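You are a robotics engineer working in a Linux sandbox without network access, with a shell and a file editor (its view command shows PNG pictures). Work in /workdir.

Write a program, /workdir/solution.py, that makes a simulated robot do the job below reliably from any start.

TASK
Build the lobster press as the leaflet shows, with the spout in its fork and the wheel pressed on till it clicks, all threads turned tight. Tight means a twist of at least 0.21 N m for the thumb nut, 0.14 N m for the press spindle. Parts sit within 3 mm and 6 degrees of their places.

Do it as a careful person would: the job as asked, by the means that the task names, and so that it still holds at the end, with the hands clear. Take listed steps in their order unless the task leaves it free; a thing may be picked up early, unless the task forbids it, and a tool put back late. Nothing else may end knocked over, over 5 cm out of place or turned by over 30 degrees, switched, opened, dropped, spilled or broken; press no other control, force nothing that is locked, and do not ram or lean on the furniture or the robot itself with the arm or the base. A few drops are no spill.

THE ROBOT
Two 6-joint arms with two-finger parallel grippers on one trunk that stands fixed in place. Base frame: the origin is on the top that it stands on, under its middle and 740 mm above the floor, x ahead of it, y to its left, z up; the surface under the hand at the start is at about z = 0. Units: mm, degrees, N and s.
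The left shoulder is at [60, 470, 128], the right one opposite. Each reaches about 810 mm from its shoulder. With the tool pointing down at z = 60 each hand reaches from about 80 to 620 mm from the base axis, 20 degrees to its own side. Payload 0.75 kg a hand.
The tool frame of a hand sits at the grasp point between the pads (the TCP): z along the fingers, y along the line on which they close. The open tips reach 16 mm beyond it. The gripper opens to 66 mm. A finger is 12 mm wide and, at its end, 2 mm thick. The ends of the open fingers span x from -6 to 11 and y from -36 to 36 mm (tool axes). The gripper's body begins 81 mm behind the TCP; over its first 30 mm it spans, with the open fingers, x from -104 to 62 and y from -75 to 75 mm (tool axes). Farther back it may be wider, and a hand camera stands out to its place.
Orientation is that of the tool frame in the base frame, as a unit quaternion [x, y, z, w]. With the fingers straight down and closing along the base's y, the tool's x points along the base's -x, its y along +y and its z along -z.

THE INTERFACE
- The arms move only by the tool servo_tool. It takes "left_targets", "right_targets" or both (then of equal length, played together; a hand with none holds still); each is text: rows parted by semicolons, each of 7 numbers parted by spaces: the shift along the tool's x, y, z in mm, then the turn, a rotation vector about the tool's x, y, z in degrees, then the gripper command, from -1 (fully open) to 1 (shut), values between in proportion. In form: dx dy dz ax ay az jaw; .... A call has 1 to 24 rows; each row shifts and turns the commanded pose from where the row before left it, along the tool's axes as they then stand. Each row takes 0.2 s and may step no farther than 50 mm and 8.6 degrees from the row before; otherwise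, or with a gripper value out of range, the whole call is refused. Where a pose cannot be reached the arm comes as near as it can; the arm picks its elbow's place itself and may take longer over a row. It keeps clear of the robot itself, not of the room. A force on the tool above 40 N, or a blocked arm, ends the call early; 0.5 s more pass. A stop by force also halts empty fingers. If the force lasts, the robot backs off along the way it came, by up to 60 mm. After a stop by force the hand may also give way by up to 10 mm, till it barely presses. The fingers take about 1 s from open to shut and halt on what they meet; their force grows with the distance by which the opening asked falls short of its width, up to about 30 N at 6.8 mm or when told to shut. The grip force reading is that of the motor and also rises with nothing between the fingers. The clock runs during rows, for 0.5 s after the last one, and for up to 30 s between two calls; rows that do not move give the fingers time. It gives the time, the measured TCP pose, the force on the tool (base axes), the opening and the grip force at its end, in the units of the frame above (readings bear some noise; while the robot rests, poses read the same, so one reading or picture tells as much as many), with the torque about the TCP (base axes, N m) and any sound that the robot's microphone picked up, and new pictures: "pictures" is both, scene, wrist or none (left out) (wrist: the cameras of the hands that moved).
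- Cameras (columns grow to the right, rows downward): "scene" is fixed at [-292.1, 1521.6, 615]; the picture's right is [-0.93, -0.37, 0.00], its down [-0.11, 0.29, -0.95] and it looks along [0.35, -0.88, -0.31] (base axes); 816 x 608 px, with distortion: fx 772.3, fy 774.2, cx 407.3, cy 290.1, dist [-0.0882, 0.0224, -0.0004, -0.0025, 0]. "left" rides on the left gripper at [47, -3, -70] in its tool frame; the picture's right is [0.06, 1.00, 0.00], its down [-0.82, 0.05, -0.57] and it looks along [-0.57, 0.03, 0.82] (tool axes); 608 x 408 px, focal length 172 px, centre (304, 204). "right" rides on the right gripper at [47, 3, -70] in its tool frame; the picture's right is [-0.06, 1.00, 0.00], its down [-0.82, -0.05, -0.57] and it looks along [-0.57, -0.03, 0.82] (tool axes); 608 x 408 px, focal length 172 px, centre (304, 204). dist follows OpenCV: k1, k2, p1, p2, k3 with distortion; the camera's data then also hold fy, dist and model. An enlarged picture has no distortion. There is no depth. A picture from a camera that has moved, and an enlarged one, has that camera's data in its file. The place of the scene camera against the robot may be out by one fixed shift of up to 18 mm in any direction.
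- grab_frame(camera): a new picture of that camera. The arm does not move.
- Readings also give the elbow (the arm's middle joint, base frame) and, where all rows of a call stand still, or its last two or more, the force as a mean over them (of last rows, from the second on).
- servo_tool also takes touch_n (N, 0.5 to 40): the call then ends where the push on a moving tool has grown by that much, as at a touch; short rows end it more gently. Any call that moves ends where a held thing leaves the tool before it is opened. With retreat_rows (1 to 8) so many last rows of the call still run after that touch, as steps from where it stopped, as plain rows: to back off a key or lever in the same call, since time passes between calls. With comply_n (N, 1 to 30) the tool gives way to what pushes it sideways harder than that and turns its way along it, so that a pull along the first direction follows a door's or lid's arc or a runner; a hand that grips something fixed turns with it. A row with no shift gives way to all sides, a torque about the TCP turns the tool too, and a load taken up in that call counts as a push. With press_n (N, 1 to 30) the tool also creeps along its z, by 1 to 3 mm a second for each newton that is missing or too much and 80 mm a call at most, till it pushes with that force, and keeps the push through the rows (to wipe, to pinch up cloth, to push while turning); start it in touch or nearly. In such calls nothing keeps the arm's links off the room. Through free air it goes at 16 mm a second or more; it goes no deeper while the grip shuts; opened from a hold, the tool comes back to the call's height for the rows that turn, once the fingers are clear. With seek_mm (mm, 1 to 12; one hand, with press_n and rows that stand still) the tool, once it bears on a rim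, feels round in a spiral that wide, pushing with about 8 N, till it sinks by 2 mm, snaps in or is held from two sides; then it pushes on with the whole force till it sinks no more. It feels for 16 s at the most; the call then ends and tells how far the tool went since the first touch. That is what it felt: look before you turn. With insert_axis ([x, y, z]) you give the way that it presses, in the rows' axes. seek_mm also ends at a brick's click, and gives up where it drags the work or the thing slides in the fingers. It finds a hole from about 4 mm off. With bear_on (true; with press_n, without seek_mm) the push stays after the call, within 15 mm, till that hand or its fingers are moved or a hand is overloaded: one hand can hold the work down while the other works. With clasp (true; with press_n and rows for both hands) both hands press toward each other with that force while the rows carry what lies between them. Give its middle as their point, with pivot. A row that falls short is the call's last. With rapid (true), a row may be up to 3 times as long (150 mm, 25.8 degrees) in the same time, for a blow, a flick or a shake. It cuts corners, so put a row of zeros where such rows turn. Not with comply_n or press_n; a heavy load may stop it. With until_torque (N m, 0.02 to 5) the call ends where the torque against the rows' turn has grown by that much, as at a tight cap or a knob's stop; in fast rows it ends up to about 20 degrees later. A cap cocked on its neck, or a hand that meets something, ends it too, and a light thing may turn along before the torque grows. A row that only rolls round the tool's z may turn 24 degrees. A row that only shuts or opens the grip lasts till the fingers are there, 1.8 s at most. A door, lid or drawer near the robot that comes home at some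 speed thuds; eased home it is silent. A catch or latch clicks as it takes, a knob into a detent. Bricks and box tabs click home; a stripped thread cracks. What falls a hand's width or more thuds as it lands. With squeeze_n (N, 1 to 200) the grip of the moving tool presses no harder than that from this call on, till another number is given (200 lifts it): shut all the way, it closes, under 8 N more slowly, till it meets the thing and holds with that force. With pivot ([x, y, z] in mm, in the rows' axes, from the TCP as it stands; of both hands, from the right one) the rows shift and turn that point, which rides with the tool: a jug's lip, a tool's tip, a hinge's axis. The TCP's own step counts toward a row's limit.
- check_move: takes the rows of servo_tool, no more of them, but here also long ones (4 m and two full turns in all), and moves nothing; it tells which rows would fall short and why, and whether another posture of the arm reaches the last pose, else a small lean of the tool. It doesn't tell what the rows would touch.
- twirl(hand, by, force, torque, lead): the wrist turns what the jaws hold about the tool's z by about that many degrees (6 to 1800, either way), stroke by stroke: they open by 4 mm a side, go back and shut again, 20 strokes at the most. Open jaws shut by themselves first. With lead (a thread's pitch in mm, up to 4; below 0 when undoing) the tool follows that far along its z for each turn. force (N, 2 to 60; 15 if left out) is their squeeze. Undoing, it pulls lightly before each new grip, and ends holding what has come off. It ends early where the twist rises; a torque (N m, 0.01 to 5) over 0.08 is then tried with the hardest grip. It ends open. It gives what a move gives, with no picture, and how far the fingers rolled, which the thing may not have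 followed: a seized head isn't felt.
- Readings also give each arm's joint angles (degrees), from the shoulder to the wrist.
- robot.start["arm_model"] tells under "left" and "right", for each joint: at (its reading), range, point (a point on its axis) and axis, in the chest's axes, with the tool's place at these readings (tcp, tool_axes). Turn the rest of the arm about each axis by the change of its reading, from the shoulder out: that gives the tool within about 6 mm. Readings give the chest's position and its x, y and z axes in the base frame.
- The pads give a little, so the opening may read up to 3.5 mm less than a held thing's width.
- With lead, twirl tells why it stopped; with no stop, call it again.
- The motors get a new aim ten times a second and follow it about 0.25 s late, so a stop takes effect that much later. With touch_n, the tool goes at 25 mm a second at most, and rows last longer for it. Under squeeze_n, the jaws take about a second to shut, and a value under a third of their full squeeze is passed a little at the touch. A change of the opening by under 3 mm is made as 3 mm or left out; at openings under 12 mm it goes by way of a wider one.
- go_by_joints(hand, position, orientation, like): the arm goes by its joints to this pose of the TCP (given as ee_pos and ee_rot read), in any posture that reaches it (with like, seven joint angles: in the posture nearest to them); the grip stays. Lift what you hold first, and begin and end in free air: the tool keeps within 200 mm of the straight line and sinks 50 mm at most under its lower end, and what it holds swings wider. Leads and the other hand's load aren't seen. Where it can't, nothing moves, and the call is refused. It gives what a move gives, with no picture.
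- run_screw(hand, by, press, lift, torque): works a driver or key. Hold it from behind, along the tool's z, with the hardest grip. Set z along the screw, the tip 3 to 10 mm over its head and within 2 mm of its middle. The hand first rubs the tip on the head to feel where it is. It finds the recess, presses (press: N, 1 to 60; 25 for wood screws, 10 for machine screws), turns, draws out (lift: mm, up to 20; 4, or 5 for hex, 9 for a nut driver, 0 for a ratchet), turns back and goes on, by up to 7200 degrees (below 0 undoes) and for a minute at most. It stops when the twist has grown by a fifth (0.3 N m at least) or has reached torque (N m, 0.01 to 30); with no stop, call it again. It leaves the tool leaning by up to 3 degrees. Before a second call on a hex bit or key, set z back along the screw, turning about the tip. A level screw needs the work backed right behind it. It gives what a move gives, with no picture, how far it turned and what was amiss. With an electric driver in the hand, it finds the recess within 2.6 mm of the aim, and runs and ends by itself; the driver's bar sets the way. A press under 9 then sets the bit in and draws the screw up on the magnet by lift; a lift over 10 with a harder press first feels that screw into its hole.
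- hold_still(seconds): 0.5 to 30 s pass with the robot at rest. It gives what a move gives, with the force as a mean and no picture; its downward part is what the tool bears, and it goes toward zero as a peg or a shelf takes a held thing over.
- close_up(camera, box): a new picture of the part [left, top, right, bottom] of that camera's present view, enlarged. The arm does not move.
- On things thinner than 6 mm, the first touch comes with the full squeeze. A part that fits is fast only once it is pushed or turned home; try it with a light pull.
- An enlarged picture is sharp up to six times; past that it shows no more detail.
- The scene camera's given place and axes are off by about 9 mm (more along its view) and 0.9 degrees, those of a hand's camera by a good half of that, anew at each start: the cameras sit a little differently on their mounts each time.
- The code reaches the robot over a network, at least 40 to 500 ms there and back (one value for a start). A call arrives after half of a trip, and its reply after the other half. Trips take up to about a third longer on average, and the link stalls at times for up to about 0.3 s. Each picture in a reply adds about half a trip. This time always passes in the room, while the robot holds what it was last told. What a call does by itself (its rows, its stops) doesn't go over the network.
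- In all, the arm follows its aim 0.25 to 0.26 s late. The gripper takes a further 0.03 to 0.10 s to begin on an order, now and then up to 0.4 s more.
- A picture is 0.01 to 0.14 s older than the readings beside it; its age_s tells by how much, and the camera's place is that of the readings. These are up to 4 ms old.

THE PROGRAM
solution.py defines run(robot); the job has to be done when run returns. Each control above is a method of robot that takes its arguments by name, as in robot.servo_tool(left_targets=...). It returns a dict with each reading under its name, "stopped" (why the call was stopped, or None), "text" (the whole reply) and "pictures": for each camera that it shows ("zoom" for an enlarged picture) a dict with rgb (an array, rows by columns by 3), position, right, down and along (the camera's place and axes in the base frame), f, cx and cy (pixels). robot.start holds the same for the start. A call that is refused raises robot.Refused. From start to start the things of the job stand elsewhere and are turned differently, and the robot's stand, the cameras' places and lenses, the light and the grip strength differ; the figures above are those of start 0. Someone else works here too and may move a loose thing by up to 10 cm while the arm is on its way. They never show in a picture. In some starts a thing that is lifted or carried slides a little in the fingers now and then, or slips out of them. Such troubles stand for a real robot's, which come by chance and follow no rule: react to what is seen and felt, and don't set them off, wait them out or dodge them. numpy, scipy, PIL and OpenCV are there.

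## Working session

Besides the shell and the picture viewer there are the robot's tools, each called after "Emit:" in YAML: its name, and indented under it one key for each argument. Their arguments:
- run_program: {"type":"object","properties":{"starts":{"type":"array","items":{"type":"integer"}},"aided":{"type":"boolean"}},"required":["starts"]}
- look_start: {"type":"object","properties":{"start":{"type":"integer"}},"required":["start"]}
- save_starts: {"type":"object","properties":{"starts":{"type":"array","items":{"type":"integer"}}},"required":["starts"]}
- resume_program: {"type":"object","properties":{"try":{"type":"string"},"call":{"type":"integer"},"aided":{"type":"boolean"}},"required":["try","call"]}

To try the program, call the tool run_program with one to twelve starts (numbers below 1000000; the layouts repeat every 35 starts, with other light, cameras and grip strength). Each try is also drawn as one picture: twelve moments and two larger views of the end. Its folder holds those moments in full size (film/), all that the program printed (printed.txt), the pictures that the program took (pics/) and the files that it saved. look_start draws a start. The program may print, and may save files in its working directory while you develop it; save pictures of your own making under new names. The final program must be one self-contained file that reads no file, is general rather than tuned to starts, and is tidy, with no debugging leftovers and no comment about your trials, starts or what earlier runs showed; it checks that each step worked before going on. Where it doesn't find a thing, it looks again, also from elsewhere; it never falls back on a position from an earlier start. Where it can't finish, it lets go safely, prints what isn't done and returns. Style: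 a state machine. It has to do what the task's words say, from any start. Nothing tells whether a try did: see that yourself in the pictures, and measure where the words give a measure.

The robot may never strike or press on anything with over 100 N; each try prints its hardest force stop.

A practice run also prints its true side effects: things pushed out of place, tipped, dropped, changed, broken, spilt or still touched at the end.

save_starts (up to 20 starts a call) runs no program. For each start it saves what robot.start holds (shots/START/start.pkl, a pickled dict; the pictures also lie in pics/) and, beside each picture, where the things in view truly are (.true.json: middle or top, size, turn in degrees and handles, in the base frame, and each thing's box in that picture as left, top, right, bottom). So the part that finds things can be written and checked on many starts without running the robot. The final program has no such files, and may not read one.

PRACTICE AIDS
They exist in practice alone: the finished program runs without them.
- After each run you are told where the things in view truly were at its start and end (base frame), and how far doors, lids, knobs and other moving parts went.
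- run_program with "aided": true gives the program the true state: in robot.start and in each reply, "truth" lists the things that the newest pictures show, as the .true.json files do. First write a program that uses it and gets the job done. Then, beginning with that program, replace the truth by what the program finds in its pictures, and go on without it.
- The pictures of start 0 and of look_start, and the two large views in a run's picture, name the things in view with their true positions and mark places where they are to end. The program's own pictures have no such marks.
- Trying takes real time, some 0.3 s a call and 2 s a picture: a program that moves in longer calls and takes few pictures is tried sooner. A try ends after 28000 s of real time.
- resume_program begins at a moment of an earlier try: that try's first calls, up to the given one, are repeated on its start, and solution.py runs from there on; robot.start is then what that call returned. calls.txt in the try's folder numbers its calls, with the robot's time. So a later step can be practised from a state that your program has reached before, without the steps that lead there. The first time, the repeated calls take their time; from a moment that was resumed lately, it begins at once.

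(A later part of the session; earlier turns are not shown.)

```bash
cd /workdir; cat dev/i_work.py dev/k_job.py
```

```text
from h_grip import *


# ------------------------------------------------------------------ taking and setting down

class Hold:
    """A thing in the fingers, its pose in the tool's frame, and how often it has come to grief in this grip."""

    def __init__(self, thing, grips, T):
        self.thing, self.grips, self.T, self.mishaps = thing, grips, T, 0


class Bench:
    """The press as far as it is built, and the hands' work on it."""

    def __init__(self, room, base):
        self.room, self.base, self.built = room, base, [base]

    def recheck(self, arm, thing):
        """Looks closely at a thing where it is thought to lie, and corrects its pose."""
        view, kind, others = arm.look(thing.surroundings), thing.kind, self.room.but(thing)
        prior = belief(8, 0.3, 6, 0.8) if self.room.stand(thing) else belief(8, 4, 6, 3)
        yaws = (-6, 0, 6) if kind in (POT, YOKE, WHEEL) or thing.tilt > 45 else (0,)
        poses = [pivoted(thing.T, thing.middle, about(UP, yaw)) for yaw in yaws]
        fit = search(view, kind.model, poses, lattice(12, 1.5), 1.5, prior, screens(others), expected=thing.T)
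        if kind is POT:
            fit = refine([view], kind.model, handle_first(view, fit.T, 30), prior, screens(others), (4, 2.5, 1.2))
        if grade([view], kind, fit.T, others) < 0.25:
            raise Trouble(f"the {kind.name} is not where it was")
        thing.T = fit.T

    def reach_for(self, thing, plan):
        """Brings the open hand before a thing; tells whether that lies as the plan has it."""
        arm, planned = plan.arm, thing.T
        self.room.use(arm)
        self.room.travel(arm, backed(thing.T @ plan.grip, BACK_OFF))
        self.recheck(arm, thing)
        shift, degrees = apart(planned @ plan.grip, thing.T @ plan.grip)
        if shift > 11 or degrees > 12:
            return False
        if apart(arm.tool, backed(thing.T @ plan.grip, BACK_OFF))[0] > 8:
            arm.go(backed(thing.T @ plan.grip, BACK_OFF))
            self.recheck(arm, thing)
        return True

    def pinch(self, arm, grips, goal, name):
        """Shuts the fingers at a pose, and again a little higher or lower if they hold a little too much or little."""
        for _ in range(4):
            if arm.feel(goal, 10, free=True) and apart(arm.tool, goal)[0] > 5:
                raise Trouble(f"the fingers met something on their way to the {name}")
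            arm.settle(goal, 0.9, PINCH, 3)
            before = arm.tool
            arm.grip(0)
            if grips.fits(arm.width):
                return before
            if arm.width < 1 or abs(arm.width - grips.width) > 7:
                break
            goal = backed(goal, np.copysign(2.0, arm.width - grips.width))
            arm.grip(grips.opening)
        raise Trouble(f"the fingers missed the {name}")

    def take(self, thing, plan, lift):
        """Grips a thing as planned and lifts it."""
        arm, goal = plan.arm, thing.T @ plan.grip
        arm.grip(plan.grips.opening)
        arm.go(backed(goal, 32))
        arm.settle(backed(goal, 32), 1.5)
        held = inverse(self.pinch(arm, plan.grips, goal, thing.kind.name)) @ thing.T
        arm.load = Hold(thing, plan.grips, shifted(held, (inverse(plan.grip) - held)[:3, 3] * [0, 1, 0]))
        clear = lifted(arm.tool, lift)
        if arm.feel(clear, 16, free=True) and arm.tool[2, 3] < clear[2, 3] - 12:
            raise Trouble(f"the {thing.kind.name} is stuck")
        self.inspect(arm)

    def find_in_hand(self, arm, others=()):
        """Finds how the held thing sits in the fingers; gives the share of its edges that show."""
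        hold, kind = arm.load, arm.load.thing.kind
        hold.thing.T = arm.tool @ hold.T
        view, others = arm.look(hold.thing.surroundings), screens(others)
        end_on = kind is NUT and angle(hold.T[:3, 2], -UP) < 30
        expected, prior, best = view.tool @ hold.T, belief(3, 0.5 if end_on else 4), None
        for reach, rolls, tips in ((4, range(-6, 7, 3), range(-8, 9, 4)), (15, range(-8, 9, 4), range(-35, 36, 5))):
            axis = 1.7 * hold.T[:3, 2] if kind is YOKE else np.array([1, 0, 0])
            turns = [np.eye(3)] if end_on else [about((0, 1, 0), b) @ turn(axis * np.radians(a))
                                                for a in rolls for b in tips]
            poses = [view.tool @ pivoted(hold.T, PINCH, R) for R in turns]
            step = max(1.0, reach / 8)
            shifts = lattice(reach, step, view.tool[:3, 0], view.tool[:3, 2])
            fit = search(view, kind.model, poses, shifts, 1.5 * step, prior, others, expected=expected)
            if best is None or fit.clarity > best.clarity + 0.05:
                best = fit
            if best.share > 0.65:
                break
        if kind is POT:
            best = refine([view], kind.model, handle_first(view, best.T, 16), prior, others, (2.5, 1.5, 1.2))
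        if best.share > 0.5:
            hold.T, hold.thing.T = inverse(view.tool) @ best.T, best.T
        return best.share

    def inspect(self, arm):
        if not arm.load.grips.fits(arm.width) or self.find_in_hand(arm) < 0.3:
            raise Trouble(f"the {arm.load.thing.kind.name} does not show in the fingers")

    def register(self, view, point, thing, guides):
        """The shift from where the press is known to where the picture shows it, about a point."""
        centre = pose(point)
        hiding = screens([thing, *(other for other in self.built if other not in guides)])
        fit = search(view, Group(guides, centre), [centre], lattice(6, 1.5), 1.5, belief(1.5, 0.1, 0.5, 0.7), hiding,
                     expected=centre)
        if fit.share < 0.35 and fit.count > 110:
            raise Trouble("the press does not show where it stood")
        return fit.T @ inverse(centre) if fit.share > 0.45 and fit.count > 35 else np.eye(4)

    def guides(self):
        """The parts of the press to go by; those stacked in the middle have some play."""
        return [thing for thing in self.built if thing.kind not in STACKED]

    def sight(self, arm, end, drop):
        """Looks at the place where the held thing is to enter; gives the thing's end as seen, first over the opening
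        that takes it and then on the base's own axis."""
        hold, kind = arm.load, arm.load.thing.kind
        hover = lifted(end @ inverse(hold.T), drop + HOVER)
        if kind in (COLUMN, YOKE):
            back = 22 * level(heading(hover[:3, 2])) if kind is COLUMN else 0
            side = 26 * hover[:3, 1] * [1, 1, 0] if kind is COLUMN else 32 * end[:3, 1]
            beside = [shifted(hover, -20 * UP - back + s * side) for s in (-1, 1)]
            joints = arm.linkage.solve(np.array(beside))
            cost = arm.linkage.strain(joints) + arm.linkage.burden(joints, kind.weight)
            cost += [0 if self.room.margin(arm, q[None]) > 8 else np.inf for q in joints]
            hover = beside[cost.argmin()] if np.isfinite(cost.min()) else hover
        arm.settle(hover, 4.0)
        mouth = apply(lifted(end, drop), kind.corners * [1, 1, 0] + around(0, 24, 24, 24))
        view = arm.look(mouth)
        hold.thing.T = view.tool @ hold.T
        seat = self.register(view, mouth.mean(0), hold.thing, self.guides()) @ end
        if kind in STACKED[1:]:
            return self.register(view, mouth.mean(0), hold.thing, self.built) @ end, seat
        return seat, seat

    def lower(self, arm, goal, drop):
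        """Lets the held thing down from over its opening; gives how far above its goal the hand has ended."""
        for height, touch in ((drop - 9, 9), (4, 12), (-5, 7)):
            useful = height < 0 or 2 < height < arm.tool[2, 3] - goal[2, 3] - 3
            if useful and arm.feel(lifted(goal, height), touch):
                break
        return arm.tool[2, 3] - goal[2, 3]

    def centre(self, arm, seat):
        """Sets a held thing that has some play down anew till it stands over its seat."""
        foot = arm.load.T[:3, 3]
        for _ in range(4):
            miss = (seat[:3, 3] - apply(arm.tool, foot)) * [1, 1, 0]
            if np.linalg.norm(miss) < 1.1:
                return
            goal = shifted(arm.tool, miss)
            arm.settle(lifted(goal, 3), 0.7, foot, 4)
            arm.feel(lifted(goal, -2), 6)

    def insert(self, arm, end, drop):
        """Lowers the held thing from over its place onto its seat, `drop` mm from where it begins to enter."""
        hold, kind = arm.load, arm.load.thing.kind
        entry, seat = self.sight(arm, end, drop)
        goal, foot = entry @ inverse(hold.T), hold.T[:3, 3]
        arm.go(lifted(goal, drop + 7))
        arm.settle(lifted(goal, drop + 7), 0.6, foot, 6)
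        left = self.lower(arm, goal, drop)
        if left > min(4.0, 0.3 * drop):
            arm.press(8, 3, seek_mm=6, insert_axis=[float(v) for v in -arm.tool[2, :3]])
            goal = shifted(goal, (apply(arm.tool, foot) - apply(goal, foot)) * [1, 1, 0])
            left = self.lower(arm, goal, drop)
        if left > min(4.5, 0.75 * drop):
            raise Trouble(f"the {kind.name} does not go down onto its seat")
        if kind in (*STACKED, COLUMN, YOKE) and self.find_in_hand(arm, self.built) > 0.55:
            if hold.thing.T[2, 3] > seat[2, 3] + 4.5 or hold.thing.tilt > 5:
                raise Trouble(f"the {kind.name} has given way in the fingers")
        if kind in STACKED:
            self.centre(arm, seat)

    def press_home(self, arm):
        """Presses the held thing down till it clicks."""
        for force in (20, 26, 30, 30):
            if not arm.clicks:
                arm.press(force, 8)
        if not arm.clicks:
            raise Trouble(f"the {arm.load.thing.kind.name} does not click")

    def put_down(self, arm, end):
        """Sets the held thing on the counter."""
        self.room.travel(arm, lifted(end @ inverse(arm.load.T), HOVER))
        self.find_in_hand(arm)
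        goal = end @ inverse(arm.load.T)
        arm.go(lifted(goal, 12))
        arm.settle(lifted(goal, 12), 3.0)
        arm.feel(lifted(goal, -7), 5)
        thing = arm.load.thing
        self.release(arm)
        thing.T = shifted(end, (thing.middle - apply(end, thing.kind.middle)) * [1, 1, 0])

    def release(self, arm):
        """Opens the fingers and draws them back."""
        opening = arm.load.grips.opening
        arm.let_go()
        arm.grip(opening)
        arm.go(backed(arm.tool, BACK_OFF), 20)
        arm.grip(66)

    def retreat(self, arm):
        """Draws a hand out of a tight place: up with what it still holds, or else open and back along its fingers."""
        while arm.load and arm.load.grips.fits(arm.width):
            thing, height = arm.load.thing, arm.tool[2, 3]
            thing.T = arm.tool @ arm.load.T
            if min(thing.bounds[0][2], *(other.distance(thing.skin).min() for other in self.room.but(thing))) > 14:
                return
            arm.feel(lifted(arm.tool, 25), 16)
            if arm.tool[2, 3] < height + 5:
                break
        arm.let_go()
        if arm.jaw > -1:
            if arm.jaw == 1:
                arm.grip(min(arm.width + 16, 66))
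            arm.feel(backed(arm.tool, 55), 20)
            arm.grip(66)

    def shows_seated(self, view, thing, within):
        """Tells whether the picture has the thing so near to where it belongs on the press."""
        seat = self.register(view, thing.middle, thing, self.guides()) @ thing.T
        fit = search(view, thing.kind.model, [seat], lattice(5, 1), 1.5, belief(3, 1, 3, 1.5), screens(self.built))
        shift, degrees = apart(seat, fit.T)
        return shift < within and degrees < 5 and grade([view], thing.kind, fit.T, self.built) > 0.25

    def follow_press(self, arm):
        """Looks with an empty hand whether the press still stands where it stood, and where it has gone if not."""
        group, point = Group(self.guides(), self.base.T), self.base.T[:3, 3] + 60 * UP
        stack = screens(thing for thing in self.built if thing.kind in STACKED)
        for reach, yaw in ((12, 0), (112, 45), (112, -45)):
            poses = [self.base.T @ upright((0, 0, 0), a) for a in range(-reach // 3, reach // 3 + 1, 4)]
            for view in self.room.watch(arm, point, around(point, 110 + reach, 110 + reach), 380, yaw, 25):
                step = 3 if reach < 20 else 8
                fit = search(view, group, poses, lattice(reach, step), step, belief(12, 0.1, 5, 0.7),
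                             stack if reach < 20 else (), keep=6)
                if fit.share > 0.45 and fit.count > 100:
                    if max(apart(self.base.T, fit.T)) > 2:
                        move = upright(fit.T[:3, 3] * [1, 1, 0], heading(fit.T[:3, 0])) @ inverse(self.base.T)
                        for thing in self.built:
                            thing.T = move @ thing.T
                    return
        raise Trouble("the press is nowhere to be seen")
from j_screw import *


# ------------------------------------------------------------------ the job

class Step:
    """A part's turn in the leaflet: where it comes to rest on the base, how far it slides down to there once it has
    entered, and how far it has to be lifted from where it lay."""

    def __init__(self, kind, height, drop, lift, places=(0,)):
        self.kind, self.drop, self.lift = kind, drop, lift
        self.seats = [pose((x, 0, height)) for x in places]


RODS = (-ROD_SPAN, ROD_SPAN)
STEPS = [Step(POT, 22, 12, 40), Step(BASKET, 26, 58, 30), Step(PLUNGER, 90, 20, 30),
         *[Step(COLUMN, 22, 162, 50, RODS)] * 2, Step(YOKE, 157, 27, 30),
         *[Step(NUT, 180, 4, 25, RODS)] * 2, Step(SPINDLE, 145, 34, 35), Step(WHEEL, 199, 14, 30)]


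class Job:
    """The state machine: each state does one thing, checks it and gives the next state; None ends the job."""

    PATIENCE = 9

    def __init__(self, robot):
        self.robot = robot
        self.room = Room([Arm(robot, name) for name in ("left", "right")])
        self.bench = Bench(self.room, Thing(BASE, np.eye(4)))
        self.lookout = Lookout(self.room)
        self.steps, self.unsorted, self.failures = list(STEPS), [], 0
        self.begin_step()

    def begin_step(self):
        self.thing = self.arm = self.plan = self.seat = self.screwing = None
        self.failures, self.detours, self.doubts, self.fast = 0, 0, 0, False
        self.room.mishaps = []
        for arm in self.room.arms:
            arm.clicks = 0

    @property
    def step(self):
        return self.steps[0]

    def free_seats(self):
        taken = [thing.T[:2, 3] for thing in self.bench.built if thing.kind is self.step.kind]
        seats = [self.bench.base.T @ seat for seat in self.step.seats]
        return [seat for seat in seats if all(np.linalg.norm(seat[:2, 3] - place) > 20 for place in taken)]

    def nearest_seat(self, point):
        return min(self.free_seats(), key=lambda seat: np.linalg.norm(seat[:2, 3] - point[:2]))

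    def on_press(self, thing):
        offset = thing.T[:3, 3] - self.nearest_seat(thing.middle)[:3, 3]
        return np.hypot(*offset[:2]) < 45 and offset[2] > -20

    def run(self):
        state = self.calibrate
        while state:
            try:
                state = state()
            except (Trouble, self.robot.Refused) as trouble:
                print(f"{state.__name__}: {trouble}")
                state = self.after_trouble(state)

    def after_trouble(self, state):
        self.failures += 1
        if state == self.finish:
            return self.finish if self.failures < self.PATIENCE + 3 else None
        if state == self.give_up:
            return self.finish
        if self.failures > self.PATIENCE:
            return self.give_up
        if state in (self.calibrate, self.survey, self.pick_out, self.review):
            return state
        if state == self.take:
            self.room.mishaps.append(self.thing.T @ self.plan.grip)
        elif self.arm:
            self.room.mishaps.append(self.arm.tool)
        return self.recover

    def calibrate(self):
        self.bench.base.T = upright((300, 70 + (0, 0, -170, 170)[self.failures % 4], 0))
        Calibration(self.room, self.bench.base).run()
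        self.room.things.append(self.bench.base)
        return self.survey

    def survey(self):
        self.unsorted = self.lookout.survey((0, 25, -25)[self.failures % 3])
        return self.pick_out

    def pick_out(self):
        while self.unsorted:
            self.lookout.pick_out(*self.unsorted.pop(0))
        self.begin_step()
        return self.choose

    def choose(self):
        """Plans the next leg of a part of this step's kind."""
        if any(thing.kind is self.step.kind for thing in self.room.missing):
            return self.find
        loose = [thing for thing in self.room.but(*self.bench.built) if thing.kind is self.step.kind]
        routes = [route(self.room, thing, self.lift(thing), self.free_seats(), self.step.drop, 2.5 + 5 * self.detours)
                  for thing in loose]
        self.plan, self.thing = min(zip(routes, loose), key=lambda option: option[0].cost)
        if self.plan.arm is None:
            raise Trouble(f"neither hand can get at the {self.step.kind.name}")
        self.arm = self.plan.arm
        return self.take

    def lift(self, thing):
        return self.step.drop + 20 if self.on_press(thing) else self.step.lift

    def find(self):
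        """Looks for a missing part, on its seat first if it was last seen near there."""
        step = self.step
        self.thing = thing = next(thing for thing in self.room.missing if thing.kind is step.kind)
        seat = self.nearest_seat(thing.middle)
        if self.on_press(thing):
            sunk = THREADS[step.kind].travel - self.screwing.left() if self.screwing else 0
            self.lookout.pinpoint(thing, apply(seat, step.kind.middle), seat[2, 3] + np.array([-sunk, 10]))
        if thing in self.room.missing:
            self.lookout.find(thing, self.bench.base)
        offset = thing.T[:3, 3] - seat[:3, 3]
        if np.hypot(*offset[:2]) > 5 or not -15 < offset[2] < 4 or thing.tilt > 7:
            self.screwing = None
            return self.choose
        if step.kind in THREADS:
            self.screwing = self.screwing or Screwing(self.room, thing)
            self.seat = self.seat if self.seat is not None and apart(self.seat, seat)[0] < 20 else seat
            return self.tighten
        self.seat, self.arm = seat, self.lookout.nearest_arm(thing.middle)
        return self.choose if self.doubts or (step.kind is WHEEL and not self.fast) else self.check

    def take(self):
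        if not self.bench.reach_for(self.thing, self.plan):
            self.failures += 0.5
            return self.choose if self.failures <= self.PATIENCE else self.give_up
        self.bench.take(self.thing, self.plan, self.lift(self.thing))
        return self.carry if self.plan.direct else self.set_down

    def carry(self):
        """Takes the held part to its seat and lowers it there."""
        arm, drop = self.arm, self.step.drop
        for _ in range(3):
            shift, degrees = apart(inverse(arm.load.T), self.plan.grip)
            if shift > 5 or degrees > 7 or self.room.mishaps:
                self.plan.grip, self.plan.end = inverse(arm.load.T), best_end(self.room, arm, self.free_seats(), drop)
            if self.plan.end is None:
                return self.set_down
            hover = lifted(self.plan.end @ inverse(arm.load.T), drop + HOVER)
            self.room.use(arm)
            self.room.travel(arm, hover)
            self.bench.inspect(arm)
            if max(apart(hover, lifted(self.plan.end @ inverse(arm.load.T), drop + HOVER))) < 8:
                break
        self.seat = self.nearest_seat(self.plan.end[:3, 3])
        self.bench.insert(arm, self.plan.end, drop)
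        return self.fasten

    def set_down(self):
        """Puts the held part on the counter, to be taken anew."""
        end = None if self.plan.direct else self.plan.end
        for poses in resting_places(self.room, self.thing) if end is None else ():
            end = best_end(self.room, self.arm, poses, 0) if end is None else end
        if end is None:
            raise Trouble(f"there is no place to put the {self.thing.kind.name} down")
        self.room.use(self.arm)
        self.bench.put_down(self.arm, end)
        self.detours += 1
        return self.choose

    def fasten(self):
        """Presses the wheel home or starts a thread, and lets go."""
        if self.step.kind in THREADS:
            self.screwing = Screwing(self.room, self.thing)
            self.screwing.start(self.arm, self.seat)
            return self.tighten
        if self.step.kind is WHEEL:
            self.bench.press_home(self.arm)
            self.fast = True
        self.bench.release(self.arm)
        return self.check

    def tighten(self):
        self.thing.T = self.seat
        try:
            self.screwing.tighten(self.seat)
        finally:
            self.arm = self.screwing.arm
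        self.fast = self.screwing.left() < 1.5
        self.seat = lifted(self.seat, -self.screwing.thread.travel)
        return self.check

    def check(self):
        """Takes a part as built if it is felt to be fast, or shows on its seat from one of two sides."""
        thing, bench = self.thing, self.bench
        thing.T, within = self.seat, 2.4 if thing.kind in STACKED and self.doubts < 2 else 3.0
        if not (self.fast or bench.shows_seated(self.arm.look(thing.surroundings), thing, within) or any(
                bench.shows_seated(view, thing, within)
                for view in self.room.watch(self.arm, thing.middle, around(thing.middle, 110, 110), 270, 30, 25))):
            self.doubts += 1
            raise Trouble(f"the {thing.kind.name} does not show on its seat")
        bench.built.append(thing)
        self.steps.pop(0)
        self.begin_step()
        return self.choose if self.steps else self.review

    def recover(self):
        """Frees the hand and looks where the press is; a part that the hand no longer holds is searched for."""
        arm = self.arm or self.lookout.nearest_arm(self.bench.base.middle)
        self.bench.retreat(arm)
        if self.thing and not arm.load:
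            self.room.lose(self.thing)
        if self.bench.base.distance(arm.tool[:3, 3] * [1, 1, 0]) < 100:
            self.bench.follow_press(next(other for other in (arm, *self.room.arms) if not other.load))
        if arm.load:
            arm.load.mishaps += 1
            return self.carry if self.plan.direct and arm.load.mishaps < 3 else self.set_down
        return self.choose

    def review(self):
        self.bench.follow_press(self.lookout.nearest_arm(self.bench.base.middle))
        print("The press is built.")
        return self.finish

    def give_up(self):
        print("Not done:", ", ".join(step.kind.name for step in self.steps) or "the last look at the press")
        if self.arm:
            self.bench.retreat(self.arm)
            if self.arm.load:
                self.set_down()
        return self.finish

    def finish(self):
        """Takes both hands clear, and empty."""
        for arm in sorted(self.room.arms, key=lambda arm: arm is not self.arm):
            if arm.load:
                arm.feel(lifted(arm.tool, -arm.tool[2, 3]), 6)
                arm.let_go()
                self.bench.retreat(arm)
            self.room.park(arm)


def run(robot):
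    Job(robot).run()
```

```bash
cd /workdir; cat dev/c_arm.py dev/e_room.py
```

```text
from b_kin import *


# ------------------------------------------------------------------ the hands

class Trouble(Exception):
    """A step cannot go on as planned."""


def finger_edges(width):
    """The edges of the fingers that the hand's camera sees sharply, in tool axes."""
    lines = []
    for side in (-1, 1):
        ends = [((8.8, -0.07, 16), (-0.75, -0.07, 16), (0, 0, 1), 8),
                ((-0.75, -0.07, 16), (-22.7, 6.06, -43.8), (-1, 0, 0), 30),
                ((8.8, 2, 16), (16, 16.9, -18.8), (1, 0, 0), 20)]
        lines += [(*(np.add([a, b], (0, width / 2, 0)) * (1, side, 1)), out, count) for a, b, out, count in ends]
    return Model(Wire(lines))


def finger_screen(width):
    """What the fingers and their rail hide from the hand's camera, in tool axes."""
    tip = box((-1.4, 9.4), (-0.6, 2.5), (16.6,)) + box((-27,), (6.2, 26), (-54,)) + box((18.5,), (4.5, 22), (-30,))
    root = box((18,), (4.5, 22), (-30,)) + box((31.5,), (6, 27.5), (-48, -60)) + box((-26, 22), (7, 29), (-55, -80))
    blocks = [np.add(corners, (0, width / 2, 0)) * (1, side, 1)
              for side in (-1, 1) for corners in (tip + box((18,), (7, 26), (-60,)), root)]
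    return Model(*(Block(b, step=99) for b in blocks + [box((-30, 30), (-76, 76), (-110, -79))]))


def camera_of(picture):
    axes = np.column_stack([picture["right"], picture["down"], picture["along"]])
    return pose(picture["position"], Rotation.from_matrix(axes).as_matrix())


def between(A, B, step=8.0, degrees=3.0):
    """Poses on the straight way from A to B, without A."""
    d = gap(A, B)
    count = int(max(np.linalg.norm(d[:3]) / step, np.degrees(np.linalg.norm(d[3:])) / degrees)) + 1
    return np.array([nudged(A, d * (k + 1) / count) for k in range(count)])


class Arm:
    """One arm with its gripper and camera. Its poses are true ones: the readings plus the joints' offsets."""

    PLAY = np.radians([0.14, 0.66, 0.44, 0.18, 0.2, 0.24])

    def __init__(self, robot, name):
        self.robot, self.name = robot, name
        self.linkage = Linkage(robot.start["arm_model"][name], np.array(robot.start["chest position"]))
        self.read = self.aim = self.linkage.first
        self.offsets, self.lag = np.zeros(6), np.zeros(6)
        self.jaw, self.load, self.clicks = -1.0, None, 0
        self.lens = {key: robot.start["pictures"][name][key] for key in ("f", "cx", "cy")}
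        self.told_mount = inverse(self.linkage.forward(self.read)) @ camera_of(robot.start["pictures"][name])
        self.mount = self.told_mount
        self.note(robot.start)

    @property
    def joints(self):
        return self.read + self.offsets

    @property
    def tool(self):
        return self.linkage.forward(self.joints)

    def note(self, reply):
        name = self.name
        tool = pose(reply[name + "_ee_pos"], Rotation.from_quat(reply[name + "_ee_rot"]).as_matrix())
        q = self.linkage.angles(reply[name + "_joint angles"])
        J = self.linkage.jacobian(q) * np.array([1, 1, 1, 700, 700, 700])[:, None]
        miss = gap(self.linkage.forward(q), tool) * [1, 1, 1, 700, 700, 700]
        self.read = q + np.linalg.solve(J.T @ J + 200.0 ** 2 * np.eye(6), J.T @ miss)
        self.width = reply[name + "_gripper_width"]
        self.torque = np.array(reply[name + "_wrist_torque"])
        sounds = " ".join(line for line in reply["text"].split("\n") if line.startswith("heard"))
        self.clicks += "snap" in sounds or "click" in sounds

    def paced(self, path, speed):
        """Picks joint angles for rows of about `speed` mm, with gentle ends, from a closely spaced path."""
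        path = np.vstack([self.joints, path])
        poses = self.linkage.forward(path)
        steps = np.array([gap(a, b) for a, b in zip(poses, poses[1:])])
        cost = np.maximum(np.linalg.norm(steps[:, :3], axis=1) / speed,
                          np.degrees(np.linalg.norm(steps[:, 3:], axis=1)) / 8.0)
        rows = np.r_[0, np.cumsum(cost + 1e-6)]
        ease = [0.5] if rows[-1] > 1.5 else []
        lengths = np.r_[ease, np.ones(int(np.ceil(rows[-1] - 2 * sum(ease)))), ease]
        at = np.cumsum(lengths) / lengths.sum() * rows[-1]
        return np.column_stack([np.interp(at, rows, joint) for joint in path.T])

    def aims(self, path):
        """Commands that take the joints along the path: each leads its joint by the play that friction leaves."""
        path, lead, aims = path - self.offsets, np.zeros(6), []
        for q, step in zip(path, np.diff(path, axis=0, prepend=[self.read])):
            rate = np.clip(step * len(path) / np.radians(0.1), -1, 1)
            lead = rate + 0.6 * lead * (1 - np.abs(rate))
            aims.append(q + self.PLAY * lead)
        return np.clip(aims, *(self.linkage.limits + (0.01, -0.01)).T)

    def play(self, aims, jaws=None, **options):
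        """Sends rows through these commanded joint angles; tells whether they were stopped, as options allow."""
        targets = zip(self.linkage.forward(aims), [self.jaw] * len(aims) if jaws is None else jaws)
        poses, jaws = [self.linkage.forward(self.aim)], []
        for T, jaw in targets:
            way = between(poses[-1], T, 49.5, 8.5)
            poses, jaws = poses + list(way), jaws + [jaw] * len(way)
        for first in range(0, len(jaws), 24):
            rows = []
            for a, b, jaw in zip(poses[first:], poses[first + 1:first + 25], jaws[first:]):
                step = inverse(a) @ b
                rows.append(" ".join(f"{v:.4f}" for v in (*step[:3, 3], *np.degrees(turn_of(step[:3, :3])), jaw)))
            reply = self.robot.servo_tool(**{self.name + "_targets": ";".join(rows)}, **options)
            self.note(reply)
            self.jaw, self.aim = jaws[first + len(rows) - 1], self.linkage.solve(poses[first + len(rows)])
            stop = reply["stopped"] or next((s for s in reply["text"].split("\n") if "out of reach" in s), None)
            if stop:
                self.aim = self.aim_after_stop(poses[first:first + 25], stop)
                if "left the tool" in stop:
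                    self.let_go()
                    raise Trouble(f"a part slipped out of the {self.name} hand")
                shift, degrees = apart(self.linkage.forward(self.read), poses[-1])
                if not options and (reply["stopped"] or shift > 14 or degrees > 6):
                    raise Trouble(f"the {self.name} arm did not get through: {stop}")
                return True
        return False

    def let_go(self):
        """Notes that the load has left the hand here."""
        if self.load:
            self.load.thing.T = self.tool @ self.load.T
        self.load = None

    def aim_after_stop(self, poses, reason):
        if "on the row's line" not in reason:
            return self.read
        way = np.vstack([between(a, b, 0.3) for a, b in zip(poses, poses[1:])])
        miss = np.linalg.norm(way[:, :3, 3] - self.linkage.forward(self.read)[:3, 3], axis=1)
        return self.linkage.solve(way[miss.argmin()])

    def follow(self, path, speed=46.0, free=True, **options):
        """Moves along closely spaced joint angles. In free air, what is left over tells where the command lies."""
        aims, expected = self.aims(self.paced(path, speed)), self.read
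        for aim in aims:
            expected = np.clip(expected, aim - self.PLAY, aim + self.PLAY)
        stop = self.play(aims, **options)
        far = np.abs(path[-1] - path[0]).max() > 0.1
        self.lag = (0.8 if far else 0.55) * np.clip(self.read - expected, -0.02, 0.02) * (not stop)
        self.aim = self.aim + free * self.lag
        return stop

    def go(self, T, speed=30.0, **options):
        """Moves straight to a pose."""
        return self.follow(self.linkage.solve(between(self.tool, T)), speed, **options)

    def feel(self, T, touch, free=False):
        """Moves slowly toward a pose, on past the joints' friction and lag; tells whether something is in the way."""
        way, lead, stalls = unit(gap(self.tool, T)[:3]), 0.0, 0
        for _ in range(14):
            before, aim = self.tool, shifted(T, lead * way)
            stopped = self.go(aim, 15, free=False, touch_n=touch * (1 + 0.3 * stalls))
            short, moved = gap(self.tool, T)[:3] @ way, gap(before, self.tool)[:3] @ way
            if short < 2:
                self.aim = self.aim + (self.lag if free else self.linkage.solve(T) - self.linkage.solve(aim))
                return False
            stalls = stalls + 1 if moved < 0.9 else 0
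            if stalls > 1:
                break
            lead += 0 if stopped else min(short, 5)
        if not stopped:
            self.play([self.read])
        return True

    def settle(self, T, within=0.7, point=(0, 0, 0), tries=4):
        """Corrects the pose till this point of the tool lies within so many mm of its place, sideways above all."""
        for _ in range(tries):
            miss = apply(T, point) - apply(self.tool, point)
            if np.linalg.norm(miss * [1, 1, 0.4]) < within and np.linalg.norm(gap(self.tool, T)[3:]) < 0.012:
                return
            self.go(T)

    def grip(self, width):
        """Opens or shuts the fingers to a width while the arm stands still."""
        self.play([self.aim], [1 - width / 33.0])

    def press(self, force, rows, **options):
        """Bears on what the hand touches for so many still rows."""
        self.play([self.aim] * rows, press_n=force, **options)
        self.aim = self.read

    def window(self, points, margin=6.0):
        """The part of the camera's picture that holds these points, in the picture's own proportions."""
        c = apply(inverse(self.tool @ self.mount), points)
        half = np.array([self.lens["cx"], self.lens["cy"]])
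        pixels = np.clip(half + self.lens["f"] * c[:, :2] / np.maximum(c[:, 2:], 5), 0, 2 * half)
        low, high = pixels.min(0) - margin, pixels.max(0) + margin
        size = half * np.clip(((high - low) / (2 * half)).max(), 0.2, 1)
        middle = np.clip((low + high) / 2, size, 2 * half - size)
        return [int(round(v)) for v in (*(middle - size), *(middle + size))]

    def look(self, points=None):
        """A new picture from the hand's camera, whole or enlarged on these points."""
        if points is None:
            return self.view(self.robot.grab_frame(camera=self.name)["pictures"][self.name])
        return self.view(self.robot.close_up(camera=self.name, box=self.window(points))["pictures"]["zoom"])

    def view(self, picture):
        read = self.linkage.solve(camera_of(picture) @ inverse(self.told_mount))
        view = View(picture, None)
        view.arm, view.read, view.fingers = self, read, finger_screen(self.width)
        return self.place(view)

    def place(self, view):
        """Sets where the view's camera and fingers were, by what is now known of the arm."""
        view.tool = self.linkage.forward(view.read + self.offsets)
        view.camera, view.screens = view.tool @ self.mount, [(view.fingers, view.tool)]
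        return view
from d_parts import *


# ------------------------------------------------------------------ keeping clear

def hand_balls(width):
    """Balls (x, y, z, radius in tool axes) that together hold the hand."""
    finger = [(14, (1, 4, 7), 1.7), (9, (0, 4, 7.5), 2.3), (2, (-2.5, 3, 8.5), 3.4), (-7, (-4, 3, 9), 5),
              (-19, (-7, 2, 10), 6.8), (-33, (-10, 2, 13), 8.5), (-50, (-14, 3, 20), 11), (-68, (-14, 2, 18), 12)]
    balls = [(x, side * (width / 2 + 0.1 * (16 - z) + r - 0.4), z, r)
             for side in (-1, 1) for z, xs, r in finger for x in xs]
    balls += [(x, y, -95, 19) for x in (-14, 14) for y in (-60, -36, -12, 12, 36, 60)]
    balls += [(x, 0, -116, 29) for x in (-78, -50)] + [(-93, y, z, 14) for y in (-14, 14) for z in (-103, -129)]
    balls += [(51, 0, -73, 14), (38, 0, -80, 14)] + [(0, 0, z, 42) for z in (-135, -168, -200)]
    return np.array(balls)


def arm_balls(arm):
    """A few large balls, in the room's axes, that together hold an arm's forearm and hand."""
    elbow, wrist, tool = arm.linkage.chain(arm.joints)
    hand = np.array([(0, 0, -25, 55), (0, 0, -90, 85), (-65, 0, -115, 50), (0, 0, -160, 55)])
    return np.vstack([np.c_[apply(tool, hand[:, :3]), hand[:, 3]], np.c_[np.linspace(wrist, elbow, 6), [50] * 6]])


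AMPLE = 12.0
SWERVES = [np.zeros(3)] + [reach * level(a) for reach in (20, 45) for a in range(0, 360, 60)]
UNSEEN = Thing(Kind("unseen", [], [cuboid((130, 600), (-400, 450), (0, ROD_TOP)),
                                   cuboid((590, 700), (-400, 450), (0, 270))]), np.eye(4))


class Room:
    """The things on the counter, those still to be found, the hand's poses at mishaps, and ways for the arms."""

    def __init__(self, arms):
        stands = [drum(75, 0, 150, *arm.linkage.shoulder[:2]) for arm in arms] + [drum(50, 0, 400, 10)]
        walls = [cuboid((730, 760), (-600, 600), (0, 700)), cuboid((-100, 740), (-625, -595), (0, 700))]
        self.arms, self.things = arms, [Thing(Kind("room", [], stands + walls), np.eye(4)), UNSEEN]
        self.missing, self.mishaps = [], []

    @property
    def safe_height(self):
        """How high a hand has to be to pass over whatever is still to be found."""
        return max((thing.kind.corners[:, 2].max() + 45 for thing in self.missing), default=0.0)

    def but(self, *skip):
        return [thing for thing in self.things if thing not in skip]

    def stand(self, thing):
        """Sets a flat-footed thing upright on what bears it, if its pose is nearly that; tells whether it is."""
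        foot = thing.middle * [1, 1, 0]
        floor = TRAY_FLOOR * any(t.kind in (TRAY, DRAINER) and t.distance(foot + 2 * UP) < 1 for t in self.things)
        T = upright((0, 0, floor), heading(thing.T[:3, 0]))
        T = shifted(T, foot - apply(T, thing.kind.middle) * [1, 1, 0])
        shift, degrees = apart(T, thing.T)
        standing = thing.kind in STANDING and shift < 9 and degrees < (20 if thing.kind is NUT else 7)
        thing.T = T if standing else thing.T
        return standing

    def lose(self, thing):
        if thing in self.things:
            self.things.remove(thing)
            self.missing.append(thing)

    def gaps(self, arm, joints, width=None, skip=(), load=None):
        """For each posture, how far each ball of the arm and each point of a load (in tool axes) is from everything."""
        elbow, wrist, tool = arm.linkage.chain(joints)
        balls = hand_balls(arm.width if width is None else width)
        if load is not None:
            balls = np.vstack([balls, np.c_[load, np.zeros(len(load))]])
        points = balls[:, :3] @ np.swapaxes(tool[:, :3, :3], 1, 2) + tool[:, None, :3, 3]
        forearm = wrist[:, None] + np.linspace(0.15, 1, 6)[:, None] * (elbow - wrist)[:, None]
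        corner = arm.linkage.shoulder + arm.linkage.upper * (spun(2, joints[:, 0]) @ spun(1, joints[:, 1]))[..., 2]
        points, radii = np.concatenate([points, forearm, corner[:, None]], 1), np.r_[balls[:, 3], [38] * 6, 22]
        gaps = np.minimum(points[..., 2] - radii, 40)
        radii = np.broadcast_to(radii, gaps.shape)
        for thing in self.things:
            near = ((points + radii[..., None] > thing.bounds[0] - 40)
                    & (points - radii[..., None] < thing.bounds[1] + 40)).all(-1)
            if thing not in skip and near.any():
                gaps[near] = np.minimum(gaps[near], thing.distance(points[near]) - radii[near])
        for other in self.arms:
            if other is not arm and other not in skip and np.abs(points[..., 1] - other.tool[1, 3]).min() < 280:
                for *centre, radius in arm_balls(other):
                    gaps = np.minimum(gaps, np.linalg.norm(points - centre, axis=-1) - radii - radius)
        return gaps

    def clearance(self, arm, joints, width=None, skip=(), load=None):
        return self.gaps(arm, joints, width, skip, load).min(1)

    def margin(self, arm, joints):
        """The least clearance of the arm and its load over these postures."""
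        skip, load = ((arm.load.thing,), apply(arm.load.T, arm.load.thing.kind.skin)) if arm.load else ((), None)
        return self.clearance(arm, joints, None, skip, load).min()

    def climb(self, arm, T, height):
        """The margin and joint angles of a way from a pose up to a height, which swerves if it has to."""
        linkage, best = arm.linkage, (-np.inf, None)
        enough = min(self.margin(arm, linkage.solve(T[None])) - 1.5, AMPLE)
        for swerve in SWERVES:
            knee = raised(linkage, shifted(T, swerve), min(height, T[2, 3] + 45))
            path = linkage.solve(np.vstack([between(T, knee), between(knee, raised(linkage, knee, height))]))
            path = np.clip(path, *(linkage.limits + (0.04, -0.04)).T)
            best = max(best, (self.margin(arm, path[::2]), path), key=lambda option: option[0])
            if best[0] >= enough:
                return AMPLE, best[1]
        return best

    def way(self, arm, T):
        """Joint angles for a way to this pose: up, across and down, as low as keeps well clear."""
        ends, best = (arm.tool, T), (-np.inf, -np.inf, None)
        for height in np.arange(np.clip(min(E[2, 3] for E in ends), self.safe_height, 439), 440, 35):
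            (rising, up), (sinking, down) = (self.climb(arm, E, height) for E in ends)
            across = np.linspace(up[-1], down[-1], int(np.abs(down[-1] - up[-1]).max() / 0.02) + 2)
            path, clear = np.vstack([up, across, down[::-1], arm.linkage.solve(T)]), self.margin(arm, across[::2])
            if np.abs(np.diff(path, axis=0)).max() < 0.5:
                best = max(best, (min(rising, clear, sinking), clear, path), key=lambda option: option[:2])
            if best[0] >= 4 and best[1] >= 2 * AMPLE:
                break
        if best[0] < 4:
            raise Trouble(f"the {arm.name} arm finds no clear way")
        return best[2]

    def travel(self, arm, T):
        arm.follow(self.way(arm, T), 36.0 if arm.load else 46.0)

    def park(self, arm):
        """Takes an arm to its own side, high above the counter."""
        rest = pose(arm.linkage.shoulder * [1, 0.95, 0] + [290, 0, 280], facing(0))
        if apart(arm.tool, rest)[0] > 30:
            self.travel(arm, rest)

    def use(self, arm):
        """Makes room for an arm."""
        for other in self.arms:
            if other is not arm:
                self.park(other)

    def vantage(self, arm, point, distance, yaw=0.0, lean=10.0, roll=0.0):
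        """A free pose, as like the given one as can be, from which the camera sees the point beyond the fingers.

        The yaw counts from the line between the arm's shoulder and the point.
        """
        outward = heading(point - arm.linkage.shoulder)
        options = [(y, t, r, d) for y in (0, -20, 20, -45, 45) for t in (0, 10, -10, 22, 35, 50)
                   for r in (0, -30, 30) for d in (0, 40, 90)]
        axes = np.array([facing(outward + yaw + y, lean + t) @ about(UP, roll + r) for y, t, r, _ in options])
        poses = np.array([pose(point - R @ (arm.mount[:3, 3] + UP * (distance + option[3])), R)
                          for R, option in zip(axes, options)])
        joints = arm.linkage.solve(poses)
        cost = arm.linkage.strain(joints) + (np.abs(options) / [60, 30, 90, 80]).sum(1)
        for k in np.argsort(cost)[:np.isfinite(cost).sum()]:
            if poses[k, 2, 3] > self.safe_height and self.clearance(arm, joints[k:k + 1], None, self.arms)[0] > 30:
                return poses[k]
        return None

    def watch(self, arm, point, area, *posture):
        """Takes the camera to a vantage; gives a list with its picture of the area, empty if there is no such place."""
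        T = self.vantage(arm, point, *posture)
        if T is None:
            return []
        self.use(arm)
        self.travel(arm, T)
        return [arm.look(area)]


def raised(linkage, T, height):
    """The pose lifted to at least this height, and drawn toward the shoulder as far as the reach asks."""
    rise = max(height - T[2, 3], 0.0)
    wrist = T[:3, 3] - linkage.hand * T[:3, 2] - linkage.shoulder
    reach = max(0.96 * (linkage.upper + linkage.fore), np.linalg.norm(wrist))
    beyond = np.hypot(*wrist[:2]) - np.sqrt(max(reach ** 2 - (wrist[2] + rise) ** 2, 150.0 ** 2))
    return shifted(T, UP * rise - level(heading(wrist)) * max(beyond, 0.0))
```

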